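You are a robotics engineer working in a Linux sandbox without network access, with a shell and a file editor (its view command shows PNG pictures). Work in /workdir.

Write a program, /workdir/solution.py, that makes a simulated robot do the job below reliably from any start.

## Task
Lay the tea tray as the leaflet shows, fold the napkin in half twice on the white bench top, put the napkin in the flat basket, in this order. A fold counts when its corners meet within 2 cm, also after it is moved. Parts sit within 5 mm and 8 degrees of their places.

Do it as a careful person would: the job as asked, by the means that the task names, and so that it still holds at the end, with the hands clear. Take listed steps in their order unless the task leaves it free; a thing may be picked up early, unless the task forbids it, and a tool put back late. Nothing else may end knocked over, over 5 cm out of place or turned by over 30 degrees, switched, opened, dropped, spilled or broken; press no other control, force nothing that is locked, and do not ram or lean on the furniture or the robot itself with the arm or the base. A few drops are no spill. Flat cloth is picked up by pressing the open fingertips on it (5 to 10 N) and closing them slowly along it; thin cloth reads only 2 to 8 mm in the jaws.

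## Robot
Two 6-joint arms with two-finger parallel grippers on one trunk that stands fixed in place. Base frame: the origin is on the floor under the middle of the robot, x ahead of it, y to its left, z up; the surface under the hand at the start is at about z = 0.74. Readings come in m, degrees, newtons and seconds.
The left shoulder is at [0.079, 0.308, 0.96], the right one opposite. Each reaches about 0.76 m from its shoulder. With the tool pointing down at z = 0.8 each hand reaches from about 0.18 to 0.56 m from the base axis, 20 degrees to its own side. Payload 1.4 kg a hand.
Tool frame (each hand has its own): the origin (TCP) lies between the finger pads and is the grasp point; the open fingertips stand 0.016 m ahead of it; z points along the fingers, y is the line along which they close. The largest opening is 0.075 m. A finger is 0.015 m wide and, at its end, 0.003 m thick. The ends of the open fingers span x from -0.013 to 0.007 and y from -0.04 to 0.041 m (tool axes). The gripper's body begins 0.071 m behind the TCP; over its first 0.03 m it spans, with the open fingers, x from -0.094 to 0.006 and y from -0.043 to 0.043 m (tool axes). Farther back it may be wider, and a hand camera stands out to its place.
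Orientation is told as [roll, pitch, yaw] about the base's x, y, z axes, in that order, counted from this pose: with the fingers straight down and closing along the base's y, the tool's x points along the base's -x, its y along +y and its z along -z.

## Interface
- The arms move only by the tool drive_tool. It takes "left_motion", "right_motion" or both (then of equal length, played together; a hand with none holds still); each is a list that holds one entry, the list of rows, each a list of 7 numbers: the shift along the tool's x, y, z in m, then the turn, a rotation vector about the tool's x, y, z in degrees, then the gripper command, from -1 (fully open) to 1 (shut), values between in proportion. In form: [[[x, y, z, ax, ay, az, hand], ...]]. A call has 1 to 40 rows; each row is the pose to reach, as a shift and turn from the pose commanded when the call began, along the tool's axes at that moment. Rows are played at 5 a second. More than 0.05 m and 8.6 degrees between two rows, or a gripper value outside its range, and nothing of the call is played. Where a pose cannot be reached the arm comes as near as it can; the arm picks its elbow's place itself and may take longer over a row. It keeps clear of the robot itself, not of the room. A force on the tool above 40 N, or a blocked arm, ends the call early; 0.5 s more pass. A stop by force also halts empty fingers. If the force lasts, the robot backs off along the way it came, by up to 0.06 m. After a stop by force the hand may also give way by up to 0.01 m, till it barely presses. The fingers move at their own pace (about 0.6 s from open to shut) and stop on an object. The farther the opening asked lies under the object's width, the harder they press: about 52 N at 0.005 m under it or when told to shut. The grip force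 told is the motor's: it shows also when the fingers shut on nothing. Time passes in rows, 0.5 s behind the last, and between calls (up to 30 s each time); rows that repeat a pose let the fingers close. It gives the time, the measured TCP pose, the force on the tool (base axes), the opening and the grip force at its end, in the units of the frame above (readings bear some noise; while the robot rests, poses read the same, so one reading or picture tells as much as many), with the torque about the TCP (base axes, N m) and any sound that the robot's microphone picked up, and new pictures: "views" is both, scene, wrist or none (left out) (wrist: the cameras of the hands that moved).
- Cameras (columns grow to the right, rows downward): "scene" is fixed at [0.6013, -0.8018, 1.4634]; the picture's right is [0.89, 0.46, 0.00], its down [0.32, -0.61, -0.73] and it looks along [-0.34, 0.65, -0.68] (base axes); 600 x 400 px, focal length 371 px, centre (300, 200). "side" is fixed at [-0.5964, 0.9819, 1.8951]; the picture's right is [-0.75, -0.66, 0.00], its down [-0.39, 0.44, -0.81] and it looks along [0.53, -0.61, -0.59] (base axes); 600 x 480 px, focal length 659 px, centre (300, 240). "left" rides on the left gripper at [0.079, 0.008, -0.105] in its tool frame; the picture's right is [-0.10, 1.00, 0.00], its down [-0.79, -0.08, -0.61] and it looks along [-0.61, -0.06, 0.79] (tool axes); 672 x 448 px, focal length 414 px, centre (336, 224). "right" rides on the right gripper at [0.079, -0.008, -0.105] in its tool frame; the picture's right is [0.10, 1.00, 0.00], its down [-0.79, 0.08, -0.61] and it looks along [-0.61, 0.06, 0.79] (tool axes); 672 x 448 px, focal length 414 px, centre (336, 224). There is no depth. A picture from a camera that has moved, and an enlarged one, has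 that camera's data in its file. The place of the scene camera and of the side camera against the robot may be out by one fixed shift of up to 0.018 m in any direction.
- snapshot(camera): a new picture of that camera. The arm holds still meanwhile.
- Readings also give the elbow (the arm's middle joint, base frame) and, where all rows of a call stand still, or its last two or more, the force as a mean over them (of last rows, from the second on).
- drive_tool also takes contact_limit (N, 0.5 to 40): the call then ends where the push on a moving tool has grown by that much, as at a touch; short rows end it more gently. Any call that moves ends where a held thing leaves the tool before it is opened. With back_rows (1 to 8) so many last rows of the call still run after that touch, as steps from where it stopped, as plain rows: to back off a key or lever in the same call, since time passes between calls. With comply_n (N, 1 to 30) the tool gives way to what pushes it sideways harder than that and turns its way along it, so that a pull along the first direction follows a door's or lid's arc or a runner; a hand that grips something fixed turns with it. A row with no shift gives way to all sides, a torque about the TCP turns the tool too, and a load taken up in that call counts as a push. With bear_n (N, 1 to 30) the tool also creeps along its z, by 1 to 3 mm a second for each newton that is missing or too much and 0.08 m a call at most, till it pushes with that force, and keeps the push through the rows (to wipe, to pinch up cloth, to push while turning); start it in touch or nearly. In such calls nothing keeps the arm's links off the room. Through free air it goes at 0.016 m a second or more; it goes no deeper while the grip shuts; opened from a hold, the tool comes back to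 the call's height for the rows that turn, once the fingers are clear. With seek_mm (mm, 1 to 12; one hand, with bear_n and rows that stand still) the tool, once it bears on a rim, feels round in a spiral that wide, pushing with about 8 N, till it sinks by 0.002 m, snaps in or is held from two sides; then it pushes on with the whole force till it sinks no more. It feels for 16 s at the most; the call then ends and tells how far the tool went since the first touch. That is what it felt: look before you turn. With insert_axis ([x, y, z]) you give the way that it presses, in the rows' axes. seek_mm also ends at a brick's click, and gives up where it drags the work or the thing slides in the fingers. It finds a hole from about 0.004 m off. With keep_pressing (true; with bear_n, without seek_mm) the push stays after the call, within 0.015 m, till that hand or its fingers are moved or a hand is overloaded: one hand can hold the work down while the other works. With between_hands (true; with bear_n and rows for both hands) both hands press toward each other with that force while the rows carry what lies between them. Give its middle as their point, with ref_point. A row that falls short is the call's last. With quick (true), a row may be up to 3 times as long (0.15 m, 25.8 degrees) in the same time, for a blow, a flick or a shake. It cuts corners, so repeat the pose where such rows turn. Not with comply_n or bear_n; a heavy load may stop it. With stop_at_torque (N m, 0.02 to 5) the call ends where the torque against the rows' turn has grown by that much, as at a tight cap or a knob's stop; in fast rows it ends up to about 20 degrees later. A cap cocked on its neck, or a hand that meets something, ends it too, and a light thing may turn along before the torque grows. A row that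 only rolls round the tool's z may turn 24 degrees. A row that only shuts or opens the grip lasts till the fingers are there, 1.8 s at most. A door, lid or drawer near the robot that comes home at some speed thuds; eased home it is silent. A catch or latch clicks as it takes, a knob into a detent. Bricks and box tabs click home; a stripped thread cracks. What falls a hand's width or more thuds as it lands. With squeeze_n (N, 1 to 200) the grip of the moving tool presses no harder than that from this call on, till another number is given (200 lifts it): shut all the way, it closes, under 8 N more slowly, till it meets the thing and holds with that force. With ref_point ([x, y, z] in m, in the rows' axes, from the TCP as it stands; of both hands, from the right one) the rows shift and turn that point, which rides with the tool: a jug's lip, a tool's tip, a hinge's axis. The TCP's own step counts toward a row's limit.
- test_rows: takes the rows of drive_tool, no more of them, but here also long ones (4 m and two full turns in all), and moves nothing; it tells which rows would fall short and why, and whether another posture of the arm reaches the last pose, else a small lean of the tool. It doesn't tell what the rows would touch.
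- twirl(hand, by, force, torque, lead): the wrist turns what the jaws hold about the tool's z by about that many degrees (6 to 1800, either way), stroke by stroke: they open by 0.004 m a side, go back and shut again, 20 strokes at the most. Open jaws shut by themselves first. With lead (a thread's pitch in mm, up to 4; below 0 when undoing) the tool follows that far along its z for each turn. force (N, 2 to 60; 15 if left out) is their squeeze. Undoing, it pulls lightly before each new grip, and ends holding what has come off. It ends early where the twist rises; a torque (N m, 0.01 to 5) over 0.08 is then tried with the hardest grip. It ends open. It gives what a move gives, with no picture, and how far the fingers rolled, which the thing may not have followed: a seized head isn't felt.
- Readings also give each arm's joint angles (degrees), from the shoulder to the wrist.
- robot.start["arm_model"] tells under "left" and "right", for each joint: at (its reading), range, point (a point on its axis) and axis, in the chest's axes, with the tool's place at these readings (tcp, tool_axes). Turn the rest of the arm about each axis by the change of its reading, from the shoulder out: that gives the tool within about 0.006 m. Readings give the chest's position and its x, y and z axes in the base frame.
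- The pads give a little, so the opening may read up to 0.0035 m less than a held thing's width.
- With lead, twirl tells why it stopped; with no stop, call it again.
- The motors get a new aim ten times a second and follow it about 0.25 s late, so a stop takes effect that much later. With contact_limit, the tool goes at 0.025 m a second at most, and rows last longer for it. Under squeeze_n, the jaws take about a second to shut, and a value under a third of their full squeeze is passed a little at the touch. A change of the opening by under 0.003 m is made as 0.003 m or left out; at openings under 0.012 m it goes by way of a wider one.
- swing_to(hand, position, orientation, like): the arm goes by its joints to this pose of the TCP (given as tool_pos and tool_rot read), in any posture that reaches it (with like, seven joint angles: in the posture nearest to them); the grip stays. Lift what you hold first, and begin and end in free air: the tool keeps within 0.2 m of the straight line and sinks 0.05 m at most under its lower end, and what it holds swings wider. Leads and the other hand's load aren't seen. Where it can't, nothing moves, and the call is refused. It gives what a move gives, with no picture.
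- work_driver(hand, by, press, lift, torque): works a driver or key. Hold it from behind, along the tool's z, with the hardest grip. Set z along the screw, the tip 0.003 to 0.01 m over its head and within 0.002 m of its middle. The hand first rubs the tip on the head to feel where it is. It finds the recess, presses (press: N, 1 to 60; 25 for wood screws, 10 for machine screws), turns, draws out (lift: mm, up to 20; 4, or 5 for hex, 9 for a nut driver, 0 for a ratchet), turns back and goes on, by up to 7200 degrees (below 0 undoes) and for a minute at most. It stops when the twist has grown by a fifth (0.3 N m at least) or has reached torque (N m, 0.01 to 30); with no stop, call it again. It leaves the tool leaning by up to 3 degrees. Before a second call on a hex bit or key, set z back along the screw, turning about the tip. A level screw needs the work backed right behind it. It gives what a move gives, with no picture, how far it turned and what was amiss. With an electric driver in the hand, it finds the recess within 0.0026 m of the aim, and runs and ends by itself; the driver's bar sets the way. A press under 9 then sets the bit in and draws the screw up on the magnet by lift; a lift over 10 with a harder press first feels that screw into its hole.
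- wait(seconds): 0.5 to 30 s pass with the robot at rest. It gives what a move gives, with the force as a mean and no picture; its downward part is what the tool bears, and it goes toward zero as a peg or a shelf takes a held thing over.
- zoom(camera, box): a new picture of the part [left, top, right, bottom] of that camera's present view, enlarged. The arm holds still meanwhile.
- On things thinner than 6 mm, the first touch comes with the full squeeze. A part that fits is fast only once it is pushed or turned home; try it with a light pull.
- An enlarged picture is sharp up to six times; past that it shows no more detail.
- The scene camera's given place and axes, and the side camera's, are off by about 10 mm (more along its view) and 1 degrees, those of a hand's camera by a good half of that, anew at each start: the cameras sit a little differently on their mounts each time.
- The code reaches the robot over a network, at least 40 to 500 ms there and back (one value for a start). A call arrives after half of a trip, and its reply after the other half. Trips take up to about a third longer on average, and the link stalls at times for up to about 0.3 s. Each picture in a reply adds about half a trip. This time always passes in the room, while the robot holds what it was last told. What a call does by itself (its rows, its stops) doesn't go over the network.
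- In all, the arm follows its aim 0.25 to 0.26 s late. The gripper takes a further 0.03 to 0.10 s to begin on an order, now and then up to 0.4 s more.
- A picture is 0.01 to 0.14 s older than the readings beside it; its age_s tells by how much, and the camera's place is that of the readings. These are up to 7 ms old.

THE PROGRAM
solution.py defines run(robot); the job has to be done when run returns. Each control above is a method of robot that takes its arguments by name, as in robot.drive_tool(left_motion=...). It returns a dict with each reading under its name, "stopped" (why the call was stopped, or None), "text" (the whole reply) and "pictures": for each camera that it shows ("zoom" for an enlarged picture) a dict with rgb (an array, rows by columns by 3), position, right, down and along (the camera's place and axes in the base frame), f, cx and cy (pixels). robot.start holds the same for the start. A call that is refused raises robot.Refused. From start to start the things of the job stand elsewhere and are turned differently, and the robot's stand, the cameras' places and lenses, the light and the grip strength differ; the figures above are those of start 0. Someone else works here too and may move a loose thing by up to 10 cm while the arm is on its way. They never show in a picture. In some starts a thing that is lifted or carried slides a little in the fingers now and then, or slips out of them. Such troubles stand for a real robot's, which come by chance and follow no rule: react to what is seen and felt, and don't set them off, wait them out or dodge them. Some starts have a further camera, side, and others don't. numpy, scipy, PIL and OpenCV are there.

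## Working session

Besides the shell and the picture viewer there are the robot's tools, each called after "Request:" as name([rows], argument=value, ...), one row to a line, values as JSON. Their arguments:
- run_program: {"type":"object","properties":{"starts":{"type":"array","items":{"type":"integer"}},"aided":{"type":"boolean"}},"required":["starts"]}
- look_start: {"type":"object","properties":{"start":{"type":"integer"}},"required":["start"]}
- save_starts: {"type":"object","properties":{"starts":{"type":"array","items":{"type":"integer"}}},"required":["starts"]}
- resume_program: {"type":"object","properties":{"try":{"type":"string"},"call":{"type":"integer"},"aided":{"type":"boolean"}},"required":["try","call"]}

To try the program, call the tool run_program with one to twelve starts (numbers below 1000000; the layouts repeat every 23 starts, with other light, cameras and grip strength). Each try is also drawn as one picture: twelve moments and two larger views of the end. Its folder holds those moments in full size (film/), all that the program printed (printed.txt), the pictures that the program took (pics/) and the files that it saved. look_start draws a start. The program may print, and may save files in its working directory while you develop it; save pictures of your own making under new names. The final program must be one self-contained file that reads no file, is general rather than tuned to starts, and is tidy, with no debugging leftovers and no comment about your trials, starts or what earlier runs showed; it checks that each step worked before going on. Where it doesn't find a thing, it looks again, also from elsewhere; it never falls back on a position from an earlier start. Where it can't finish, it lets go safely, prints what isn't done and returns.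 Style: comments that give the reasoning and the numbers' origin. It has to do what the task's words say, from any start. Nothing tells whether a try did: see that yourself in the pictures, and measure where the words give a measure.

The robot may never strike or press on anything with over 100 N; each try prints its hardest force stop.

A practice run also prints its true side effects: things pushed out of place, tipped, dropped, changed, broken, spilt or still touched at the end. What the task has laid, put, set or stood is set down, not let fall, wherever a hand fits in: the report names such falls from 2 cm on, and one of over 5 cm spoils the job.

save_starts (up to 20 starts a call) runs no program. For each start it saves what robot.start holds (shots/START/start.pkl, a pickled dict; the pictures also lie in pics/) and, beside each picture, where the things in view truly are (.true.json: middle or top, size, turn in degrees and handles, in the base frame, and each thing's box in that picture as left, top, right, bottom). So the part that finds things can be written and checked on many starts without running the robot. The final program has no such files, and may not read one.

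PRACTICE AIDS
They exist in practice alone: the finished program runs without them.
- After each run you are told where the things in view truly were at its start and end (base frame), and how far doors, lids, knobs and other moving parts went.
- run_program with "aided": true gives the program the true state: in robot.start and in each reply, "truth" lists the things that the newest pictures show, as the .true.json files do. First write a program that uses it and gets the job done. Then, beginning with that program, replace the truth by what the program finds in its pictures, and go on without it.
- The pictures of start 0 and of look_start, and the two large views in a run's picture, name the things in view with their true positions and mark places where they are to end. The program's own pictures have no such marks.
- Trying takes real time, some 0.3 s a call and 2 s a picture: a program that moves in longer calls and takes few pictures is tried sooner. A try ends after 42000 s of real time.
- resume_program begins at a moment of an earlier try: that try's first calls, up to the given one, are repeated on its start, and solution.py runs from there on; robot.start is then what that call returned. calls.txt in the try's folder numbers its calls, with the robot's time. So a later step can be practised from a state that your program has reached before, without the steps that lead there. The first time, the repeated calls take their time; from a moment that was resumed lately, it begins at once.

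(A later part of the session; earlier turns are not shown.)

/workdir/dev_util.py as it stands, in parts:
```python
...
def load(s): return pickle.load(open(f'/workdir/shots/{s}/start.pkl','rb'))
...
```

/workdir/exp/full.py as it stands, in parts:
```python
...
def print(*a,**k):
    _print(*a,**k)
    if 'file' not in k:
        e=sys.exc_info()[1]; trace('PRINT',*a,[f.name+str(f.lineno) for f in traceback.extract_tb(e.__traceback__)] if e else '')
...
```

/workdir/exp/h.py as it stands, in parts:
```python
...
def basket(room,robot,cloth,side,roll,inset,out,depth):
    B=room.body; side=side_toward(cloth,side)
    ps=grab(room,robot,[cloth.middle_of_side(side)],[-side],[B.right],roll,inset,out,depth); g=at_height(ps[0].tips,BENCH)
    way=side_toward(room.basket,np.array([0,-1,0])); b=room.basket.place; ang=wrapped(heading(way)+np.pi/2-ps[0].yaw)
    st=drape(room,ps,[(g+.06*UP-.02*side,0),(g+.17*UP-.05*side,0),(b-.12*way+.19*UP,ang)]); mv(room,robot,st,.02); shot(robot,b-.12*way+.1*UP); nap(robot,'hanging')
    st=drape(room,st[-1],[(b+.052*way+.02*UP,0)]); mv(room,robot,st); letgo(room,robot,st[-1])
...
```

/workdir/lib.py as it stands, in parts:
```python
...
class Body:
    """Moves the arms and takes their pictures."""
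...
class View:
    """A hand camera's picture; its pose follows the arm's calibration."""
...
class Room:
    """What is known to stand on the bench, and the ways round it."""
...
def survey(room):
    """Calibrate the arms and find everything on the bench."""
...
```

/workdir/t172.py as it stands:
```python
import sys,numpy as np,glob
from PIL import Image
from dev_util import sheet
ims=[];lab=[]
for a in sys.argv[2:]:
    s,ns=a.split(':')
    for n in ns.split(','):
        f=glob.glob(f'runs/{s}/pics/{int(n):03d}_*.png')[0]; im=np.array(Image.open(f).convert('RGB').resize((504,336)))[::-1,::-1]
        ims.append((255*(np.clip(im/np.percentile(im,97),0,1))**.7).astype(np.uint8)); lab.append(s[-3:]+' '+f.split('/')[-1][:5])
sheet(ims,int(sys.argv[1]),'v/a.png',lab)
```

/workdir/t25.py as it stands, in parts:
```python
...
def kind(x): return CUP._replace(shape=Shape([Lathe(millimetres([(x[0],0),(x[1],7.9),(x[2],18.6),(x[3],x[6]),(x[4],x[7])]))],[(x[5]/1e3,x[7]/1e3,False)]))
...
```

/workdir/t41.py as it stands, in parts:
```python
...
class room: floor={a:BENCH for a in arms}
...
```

View /workdir/v/a.png

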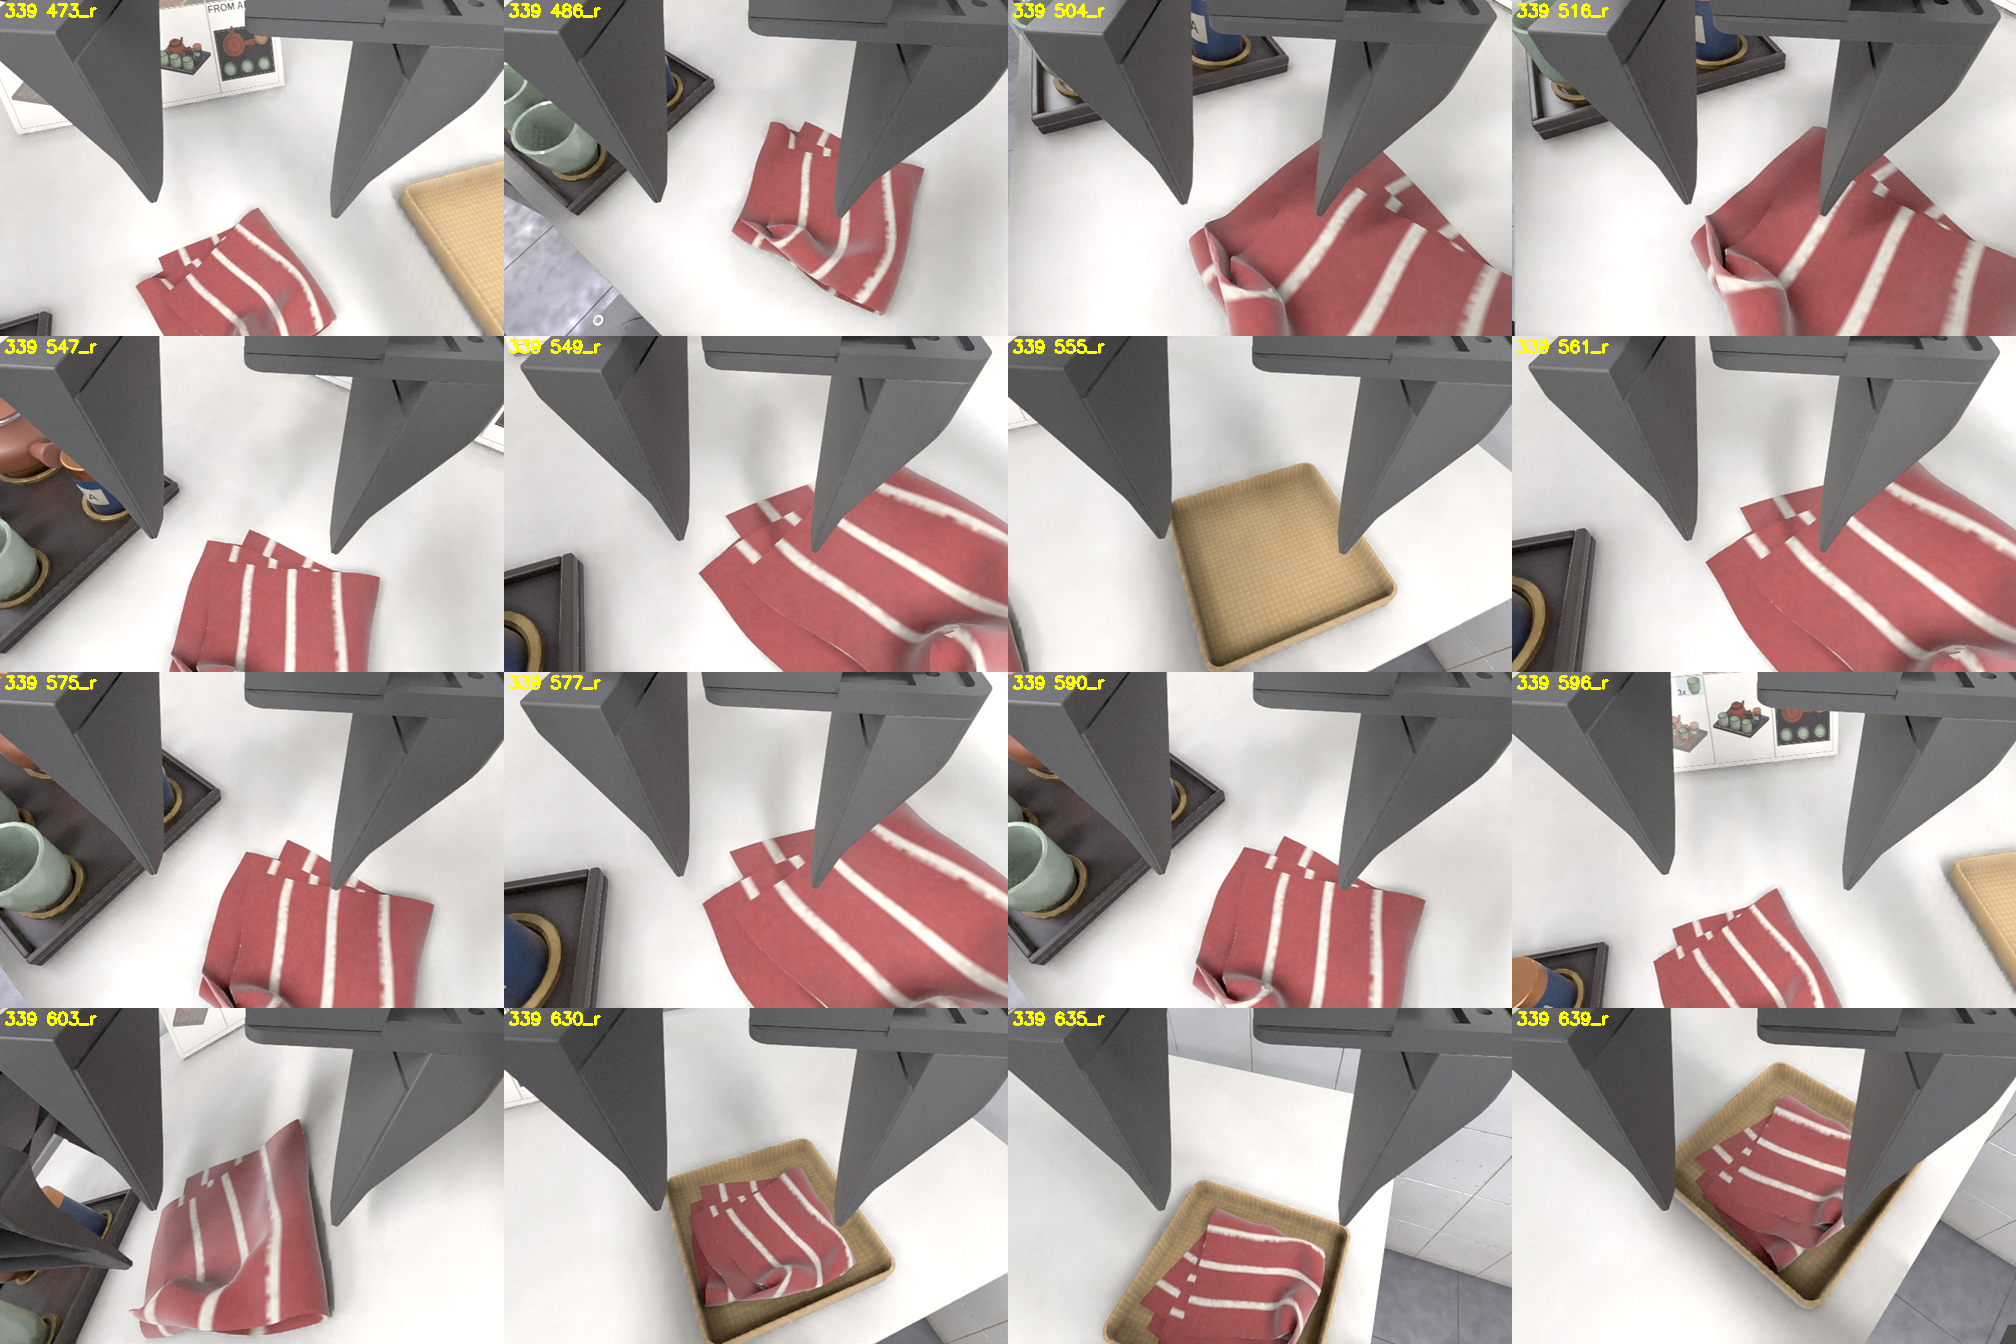

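```bash
cd /workdir && cat src/60_survey.py src/47_leaflet.py; grep -n "class View" -A32 src/30_view.py; grep -n "def read" -A14 src/20_arm.py; grep -n "def solve" -A24 src/20_arm.py; grep -n "^MOUNTS" -A4 src/*.py; sed -n 1,15p src/25_body.py; python3 t172.py 4 055_start339:349,352,354,362,371,392,394,398,403,416,420,424,427,443,446,460
```

```text
# ---------------------------------------------------------------- the survey

WORK_AREA = (0.19, -0.80), (0.86, 0.74)
# Looks over the left half of the bench, mirrored for the right: spot (x, y), yaw, tilt, distance.
# The first four cover it; the others see it from elsewhere.
OVERVIEW = [(0.32, 0.33, 0, 0, 0.38), (0.52, 0.50, 10, 12, 0.40), (0.54, 0.16, -10, 12, 0.40), (0.66, 0.34, 0, 22, 0.42),
            (0.36, 0.14, -40, 5, 0.38), (0.36, 0.54, 40, 5, 0.38), (0.58, 0.26, -45, 18, 0.40),
            (0.58, 0.46, 45, 18, 0.40), (0.62, 0.02, -20, 25, 0.40), (0.66, 0.62, 25, 25, 0.42)]
# Looks at a landmark (yaw, tilt, distance) that turn the wrist's three joints enough to tell their errors apart.
ROUND_LOOKS = [(0, 0, 0.34), (70, 0, 0.33), (-70, 0, 0.33), (40, 12, 0.35), (-40, 12, 0.35), (100, 10, 0.33),
               (-100, 10, 0.33)]
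SIDE_LOOKS = [(45, 15, 0.42), (80, 20, 0.45), (110, 20, 0.45)]


def overview(room, arm, looks):
    views = (room.peer(arm, np.array([x, arm.sign * y, BENCH]), arm.sign * yaw, tilt, distance)
             for x, y, yaw, tilt, distance in looks)
    return [view for view in views if view]


def looks_everywhere(room, looks):
    views = []
    for arm in room.body.arms:
        room.park(room.body.other(arm))
        views += overview(room, arm, looks)
    return views


def looks_at(room, spot, swings, tilt, distance, arm=None):
    """Pictures of a spot by this hand or the nearer one, from these directions off its straight way there, as asked for."""
    arm = arm or min(room.body.arms, key=lambda arm: arm.bearing(spot)[1])
    room.park(room.body.other(arm))
    ahead = np.degrees(arm.bearing(spot)[0])
    yield from filter(None, (room.peer(arm, spot, ahead + swing, tilt, distance) for swing in swings))


def sightings_of(landmark, views, turned=15, least=0.45):
    """What these views tell of a landmark that is known only roughly, if they show enough of it."""
    found = []
    for view in views:
        score, seen = landmark.search(view, np.degrees(landmark.yaw) + np.arange(-turned, turned + 1, 5))
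        try:
            if score > least:
                found.append(seen.sight(view)._replace(landmark=landmark))
        except Trouble:
            pass
    return found


def note_move(room, landmark, place, yaw):
    """Note a new pose of the basket, or of the tray with what stands on it."""
    before, riders = copy(landmark), [part for part in room.parts if not off_tray(room, part.place)]
    landmark.__init__(*place[:2], yaw)
    for part in riders if landmark is room.tray else ():
        part.place = landmark.place + landmark.axes @ before.local(part.place)
        part.axes = landmark.axes @ before.axes.T @ part.axes


def was_moved(room, landmark):
    """Look whether someone has moved the tray or the basket; if so, note where it is now."""
    # The napkin may cover two thirds of the basket.
    least = 0.45 if landmark is room.tray else 0.25
    for view in looks_at(room, landmark.place, (0, 45, -45, 90, -90), 0, 0.36):
        for sighting in sightings_of(landmark, [view.without(room.parts)], 40, least):
            axes = view.axes @ sighting.seen.axes.T
            place, yaw = view.place - axes @ sighting.seen.place, heading(axes[:, 0])
            trace('LANDMARK', type(landmark).__name__, ((place - landmark.place) * 1e3).round(1), round(np.degrees(wrapped(yaw - landmark.yaw)), 1))
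            if apart(place, landmark.place) < 0.008 and abs(wrapped(yaw - landmark.yaw)) < rad(3):
                return False
            note_move(room, landmark, place, yaw)
            return True
    trace('LANDMARK unseen')
    return False


def fit_agreeing(arm, sightings, landmark, worst):
    """Calibrate an arm, leaving out sightings that misfit by over 3 times their expected error.

    One that misfits by over `worst` shows that a landmark has been moved.
    """
    while len(sightings) >= 3:
        # Across the bench the arm is stretched, and gives half as much again.
        misfits = fit_arm(arm, sightings, [landmark]) / [1 if one.landmark is landmark else 1.5 for one in sightings]
        misfits[[arm.elbow(one.view.q) < LEAST_ELBOW for one in sightings]] = 3
        trace('calibrate', arm.side, misfits.round(1))
        if misfits.max() < 3:
            return
        if misfits.max() > worst:
            break
        del sightings[misfits.argmax()]
    raise Trouble(f'the {arm.side} arm could not be calibrated')


def calibrate(room, arm, kind, worst):
    """Find the landmark on an arm's side of the bench and calibrate the arm by it; gives it and the views taken."""
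    room.park(room.body.other(arm))
    views = []
    for looks in (OVERVIEW[:4], OVERVIEW[4:]):
        views += overview(room, arm, looks)
        score, landmark = max((kind.search(view) for view in views), key=lambda match: match[0])
        if score > 0.62:
            break
    if score < 0.5:
        raise Trouble(f'the {kind.__name__.lower()} is not to be seen')
    close = [view for view in (room.peer(arm, landmark.place, *look) for look in ROUND_LOOKS) if view]
    views += close
    find_mount(arm, views)
    for view in views:
        view.recalibrate()
    sightings = sightings_of(landmark, close)
    fit_agreeing(arm, sightings, landmark, worst)
    if room.tray:
        # The tray ties the second arm into the first one's frame.
        across_bench = [view for view in (room.peer(arm, room.tray.place, *look) for look in SIDE_LOOKS) if view]
        fit_agreeing(arm, sightings + sightings_of(room.tray, across_bench), landmark, worst)
        views += across_bench
    for view in views:
        view.recalibrate()
    # Where the arm turns out to have been at full stretch, its camera was not where the readings put it.
    return landmark, [view for view in views if arm.elbow(view.q) > LEAST_ELBOW]


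def find_parts(room, views):
    """Find the seven parts, looking again from elsewhere if one is not seen twice over."""
    for looks in (OVERVIEW[4:], OVERVIEW[:4], ()):
        # The teapot comes first, as bits of it look like its lid.
        parts = []
        for kind, count in ((TEAPOT, 1), (TIN, 1), (CUP, 3), (LID, 1), (STRAINER, 1)):
            parts += agreed_parts(kind, views, *WORK_AREA, BENCH, parts)[:count]
        if len(parts) == 7 and min(part.score for part in parts) > 0.55:
            break
        views = views + looks_everywhere(room, looks)
    if len(parts) < 7:
        raise Trouble('not all parts of the tea set are to be seen')
    room.parts, room.unknown = parts, 0.0
    tin = parts[1]
    for view in views:
        seek_label(room, tin, view)


def seek_label(room, tin, view):
    """Unless the tin's turn is known, learn what this view tells of it."""
    if view and not room.label_known and view.inside(view.pixels(tin.middle)):
        seen = tin.fitted(view, standing(TIN), room.others(tin))
        if seen.score > 0.7:
            room.note_label(seen, view, room.others(tin))
            tin.axes = seen.axes


def calibrate_both(room):
    """Calibrate both arms in one frame; gives the views taken."""
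    for worst in (8, 8, np.inf):
        try:
            room.tray = room.basket = None
            room.tray, left_views = calibrate(room, room.body.left, Tray, worst)
            room.basket, right_views = calibrate(room, room.body.right, Basket, worst)
            if was_moved(room, room.tray):
                raise Trouble('the tray, which ties the arms together, was moved meanwhile')
            return left_views + right_views
        except Trouble as trouble:
            print(f'Trying again: {trouble}.')
    raise Trouble('the arms could not be calibrated')


def survey(room):
    """Calibrate the arms and find everything on the bench."""
    for arm in room.body.arms:
        room.body.renew_aim(arm)
    views = calibrate_both(room)
    room.leaflet = Leaflet.search(views)
    find_parts(room, views)
    with suppress(Trouble):
        room.napkin = Sheet(Cloth(room, views[:4] + [view for view in views if view.arm is room.body.right][:4], BENCH).middle, 0.0)
class Leaflet:
    """The leaflet's board, known by the middle of its foot; it leans away from the robot by 36 degrees."""
    HALF, HEIGHT = 0.21, 0.265
    SLOPE, FACE = np.array([0.583, 0.0, 0.812]), np.array([-0.812, 0.0, 0.583])
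    # The dark pictures of its lower row: middle (up the board, to the left) and half size.
    PICTURES = [(0.057, 0.147, 0.018, 0.032), (0.057, 0.05, 0.018, 0.035), (0.069, -0.054, 0.02, 0.035),
                (0.062, -0.155, 0.037, 0.045)]

    def __init__(self, place, yaw, half=HALF):
        self.place, self.axes, self.half = np.array(place), about_z(yaw), half

    @classmethod
    def search(cls, views):
        """The board on which the views together show those pictures best; failing that, a wall where it may stand."""
        board, strip = (grid_over([0.01, -half], [0.115, half], 0.005) for half in (cls.HALF, 0.6))
        pattern = np.any([(abs(board - box[:2]) < box[2:]).all(axis=-1) for box in cls.PICTURES], axis=0)
        pattern = (pattern / pattern.sum() - ~pattern / (~pattern).sum()).astype(np.float32)
        darks = [np.uint8(255 * np.dstack([ramp(view.colour.min(axis=2), 0.8, 0.4), view.clear])) for view in views]
        best = (0.3, cls([0.63, 0.0, BENCH], 0.0, 1.0))
        for x, yaw in product(np.arange(0.6, 0.76, 0.008), rad(np.arange(-9, 10, 3))):
            points = [x, 0, BENCH] + strip @ np.array([cls.SLOPE, [0, 1, 0]]) @ about_z(yaw).T
            total, count = 0, 0.2
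            for view, dark in zip(views, darks):
                pixels = view.pixels(points)
                value, seen = np.moveaxis(sample(dark, pixels) / np.float32(255) * view.inside(pixels)[..., None], -1, 0)
                total, count = total + (value - 0.4) * seen, count + seen
            scores = cv2.matchTemplate(total / count, pattern, cv2.TM_CCORR)[0]
            if scores.max() > best[0]:
                left = strip[0, scores.argmax(), 1] + cls.HALF
                best = (scores.max(), cls([x, 0, BENCH] + left * about_z(yaw)[:, 1], yaw))
        trace('leaflet', best[0], best[1].place)
        return best[1]

    def distance(self, points):
        """Roughly how far points are from the board and the space behind it, less 5 mm for doubt."""
        local = (points - self.place) @ self.axes
        beyond = np.c_[local @ self.FACE, abs(local[:, 1]) - self.half, local[:, 2] - self.HEIGHT]
        return np.linalg.norm(np.maximum(beyond, 0), axis=1) + np.minimum(beyond.max(axis=1), 0) - 0.005


3:class View:
4-    """A hand camera's picture; its pose follows the arm's calibration."""
5-
6-    def __init__(self, picture, arm):
7-        self.rgb = np.asarray(picture['rgb'])[..., :3]
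8-        self.f, self.centre = picture['f'], np.array([picture['cx'], picture['cy']])
9-        self.size = np.array(self.rgb.shape[1::-1])
10-        self.place = np.array(picture['position'], float)
11-        self.axes = squared_up(np.array([picture['right'], picture['down'], picture['along']]).T)
12-        self.arm, self.source = arm, self
13-        tool = self.axes @ turn(MOUNTS[arm.side][1]).T
14-        self.q, self.gap = arm.joints_read_at(self.place - tool @ MOUNTS[arm.side][0], tool), arm.gap
15-        self.recalibrate()
16-
17-    def recalibrate(self):
18-        place, axes = self.arm.pose(self.q)
19-        self.place, self.axes = place + axes @ self.arm.mount, axes @ self.arm.mount_axes
20-
21-    def moved(self, place, axes):
22-        """The same picture, taken for one from another camera pose."""
23-        other = copy(self)
24-        other.place, other.axes = place, axes
25-        return other
26-
27-    def without(self, parts, margin=6):
28-        """The same picture with these parts, and so many pixels round them, counted as hidden."""
29-        other = self.moved(self.place, self.axes)
30-        other.clear = self.clear.copy()
31-        for part in parts:
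32-            other.clear[cv2.dilate(part.mask(self), np.ones((2 * margin + 1,) * 2)) > 0] = 0
33-        return other
34-
35-    def changed(self, change):
81:    def read(self, reply):
82-        self.q = rad(reply[self.side + '_joint angles'])[JOINTS]
83-        axes = Rotation.from_euler('xyz', reply[self.side + '_tool_rot'], degrees=True).as_matrix()
84-        self.q = self.joints_read_at(np.array(reply[self.side + '_tool_pos']), axes @ FINGERS_DOWN)
85-        self.gap = reply[self.side + '_finger_gap']
86-        self.force = np.array(reply[self.side + '_force'])
87-
88-    def give(self, q):
89-        place, axes, points, directions = self.chain(q)
90-        lever = place - 0.1 * axes[:, 2] - points
91-        return GIVE * (directions[:, 1] * lever[:, 0] - directions[:, 0] * lever[:, 1])
92-
93-    def true_chain(self, q):
94-        place, axes, points, _ = self.chain(q + self.offset + self.give(q + self.offset))
95-        return place + self.shift, axes, points + self.shift
111:    def solve(self, place, axes, seed=None):
112-        """Joint readings that put the tool truly at this pose, or None."""
113-        if seed is None:
114-            azimuth = self.bearing(place)[0]
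115-            twist = wrapped(heading(axes[:, 1]) - np.pi / 2 - azimuth)
116-            seed = np.array([-self.sign * azimuth, 0.6, 1.4, 0.9, np.pi / 2, self.sign * twist])
117-        q, miss = self.unchain(place - self.shift, axes, seed + self.offset,
118-                               self.low + self.offset, self.high + self.offset)
119-        if miss > 3e-4:
120-            return None
121-        q = q - self.offset - self.give(q - self.give(q))
122-        return q if self.elbow(q) > LEAST_ELBOW else None
123-
124-    def upright(self, axes):
125-        """The tool axes nearest to these that hold the load upright."""
126-        top = axes @ self.held[1][:, 2]
127-        return turn(cross(top, UP) / np.sinc(np.arccos(min(1.0, top[2])) / np.pi)) @ axes
128-
129-    def tips(self):
130-        place, axes = self.pose()
131-        return place + FINGERTIP * axes[:, 2]
132-
133-    def lead_per_newton(self, q):
134-        """The command's lead that presses the fingertips straight down.
135-
src/20_arm.py:7:MOUNTS = {'left': ([0.0792, 0.0079, -0.1054], [-0.4969, -0.5473, 1.6017]),
src/20_arm.py-8-          'right': ([0.0794, -0.0078, -0.1045], [-0.5336, -0.4839, 1.4153])}
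src/20_arm.py-9-# How far each joint trails its command when it slides (friction over stiffness).
src/20_arm.py-10-FRICTION = rad([0.24, 0.65, 0.55, 0.42, 0.40, 0.40])
src/20_arm.py-11-# The joints' stiffness in N m per radian, from how far the arm gives under a known push.
class Body:
    """Moves the arms and takes their pictures."""

    def __init__(self, robot):
        self.robot = robot
        self.left, self.right = self.arms = Arm(robot.start, 'left'), Arm(robot.start, 'right')

    def other(self, arm):
        return self.right if arm is self.left else self.left

    def take(self, reply):
        for arm in self.arms:
            arm.read(reply)
        return reply
```

View /workdir/v/a.png

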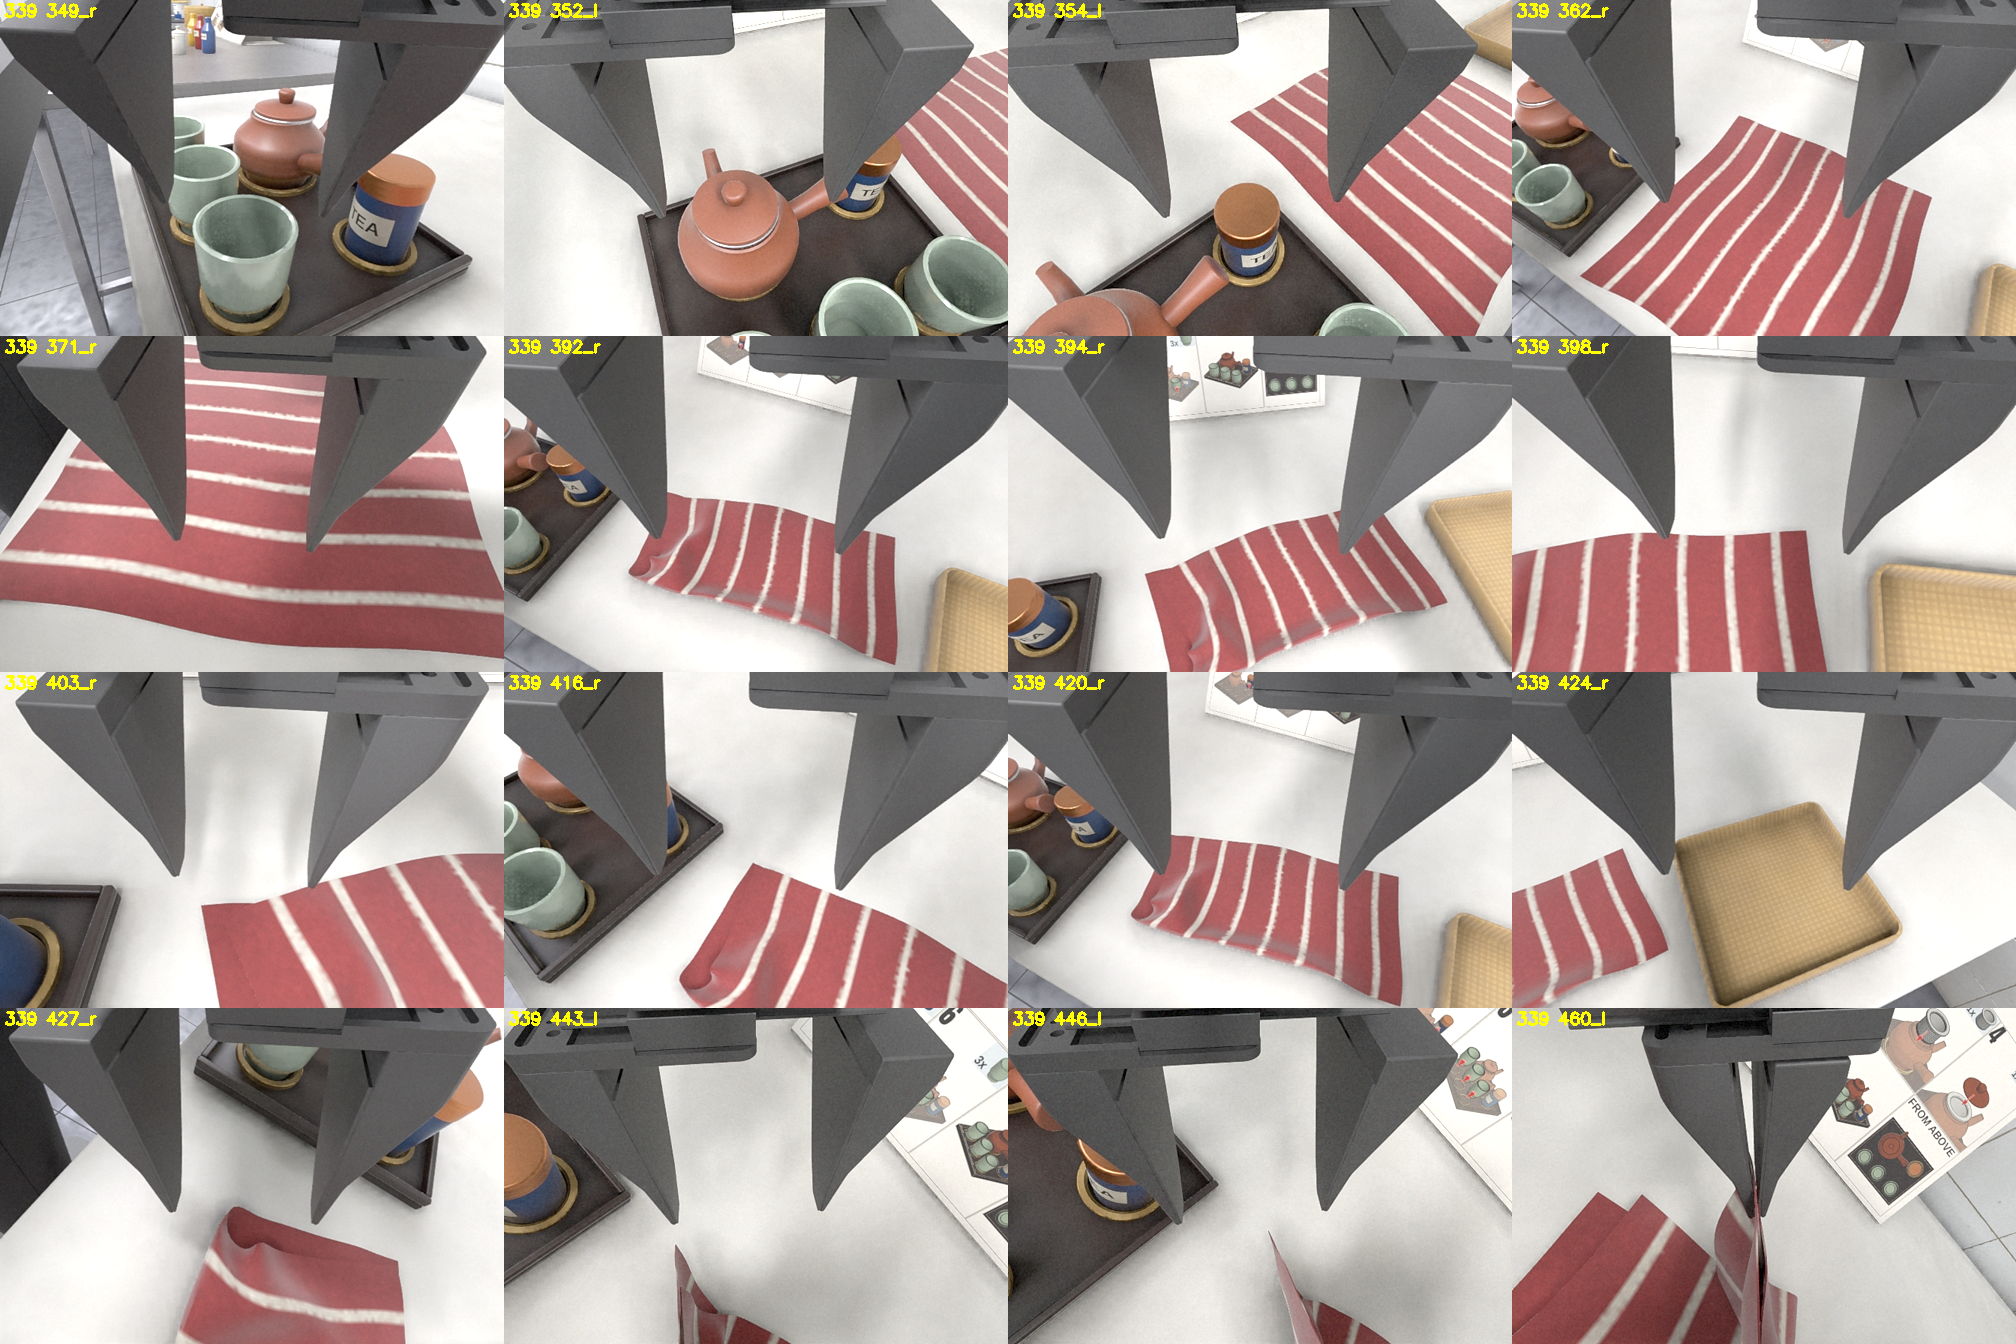

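Request:
save_starts(starts=[342,341])

```text
shots/342: start.pkl, pics/000_scene.true.json, pics/000_right.true.json, pics/000_left.true.json, pics/000_side.true.json
shots/341: start.pkl, pics/000_scene.true.json, pics/000_right.true.json, pics/000_left.true.json, pics/000_side.true.json
```

```bash
cd /workdir && cat > t174.py <<'EOF'
# replay of a stripped try from its saved pictures
from off import *
import sys,json,pickle
from PIL import Image
n=sys.argv[1]; files=[f for f in sorted(glob.glob(f'runs/055_start{n}/pics/*.png')) if '/000_' not in f]
lib.trace=lambda *a:print(*[np.round(x,3) if isinstance(x,(np.ndarray,float)) else x for x in a],flush=True)
start=pickle.load(open(f'shots/{n}/start.pkl','rb')); B=Body(type('R',(),{'start':start})); room=Room(B)
def play(tracks,gaps=None,*a,**k):
    for arm,t in tracks.items():
        arm.q=arm.goal=t[-1]
        if gaps: arm.jaws=np.ravel(gaps[arm])[-1]; arm.gap=arm.jaws or W[0]
    return True
W=[0.058]
def look(arm):
    f=files.pop(0)
    if arm.side not in f: raise SystemExit('out of step at '+f)
    v=View(dict(json.load(open(f[:-3]+'json')),rgb=np.array(Image.open(f).convert('RGB'))),arm); d=np.degrees(abs(v.q-arm.q).max())
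    if d>6: print('off',f[-13:],round(d))
    return v
B.play,B.look,B.renew_aim,B.settle=play,look,lambda a:0,lambda *a:0
survey(room); print('next',files[0]); print([(p.kind.name,p.place.round(3).tolist(),round(p.score,2)) for p in room.parts]); print(room.leaflet.place,room.leaflet.half,room.tray.place,room.basket.place)
pickle.dump(dict(cal={a.side:(a.offset,a.shift,a.mount,a.mount_axes,a.white) for a in B.arms},marks=[(*t.place[:2],t.yaw) for t in (room.tray,room.basket)],leaflet=room.leaflet,parts=[(p.kind.name,p.place,p.axes) for p in room.parts]),open(f'v/room{n}.pkl','wb'))
EOF
(timeout 250 python3 t174.py 342 > v/342.txt 2>&1 & timeout 250 python3 t174.py 341 > v/341.txt 2>&1; wait); cut -c1-600 v/342.txt v/341.txt
```

```text
calibrate left [1.1 1.4 1.6 1.  1.1 1.1 1.4]
calibrate right [0.5 0.5 1.3 0.7 0.9 0.5 0.7]
calibrate right [0.9 0.4 1.7 0.5 1.8 0.9 1.3 1.3 1.9 2.3]
LANDMARK Tray [ 2.1 -1.5  0.5] -0.3
leaflet 0.6200165 [ 0.64  -0.085  0.74 ]
next runs/055_start342/pics/078_left.png
[('teapot', [0.56, 0.176, 0.74], 0.87), ('tin', [0.441, 0.328, 0.74], 0.99), ('cup', [0.618, 0.336, 0.74], 0.94), ('cup', [0.479, -0.534, 0.74], 0.94), ('cup', [0.58, -0.316, 0.74], 0.84), ('lid', [0.577, -0.587, 0.74], 0.86), ('strainer', [0.478, -0.413, 0.74], 1.0)]
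[ 0.64  -0.085  0.74 ] 0.21 [0.31853223 0.1452035  0.752     ] [ 0.31714259 -0.44035641  0.74      ]
calibrate left [1.  0.8 1.2 0.6 0.7 1.6 1.3]
calibrate right [1.  1.6 1.5 1.  1.4 1.  1. ]
calibrate right [1.  1.1 2.  0.5 1.9 0.8 1.4 0.6 1.3 1.3]
LANDMARK Tray [ 1.7 -0.6  0.8] -0.2
leaflet 0.57826835 [ 0.67  -0.035  0.74 ]
next runs/055_start341/pics/105_left.png
[('teapot', [0.545, 0.17, 0.74], 0.91), ('tin', [0.768, 0.267, 0.74], 0.98), ('cup', [0.533, -0.302, 0.74], 0.96), ('cup', [0.495, 0.488, 0.74], 0.93), ('cup', [0.529, -0.396, 0.74], 0.92), ('lid', [0.734, -0.41, 0.74], 0.94), ('strainer', [0.709, -0.319, 0.74], 0.92)]
[ 0.67016824 -0.03495203  0.74      ] 0.21 [0.36245645 0.28387599 0.752     ] [ 0.33655039 -0.33297395  0.74      ]
```

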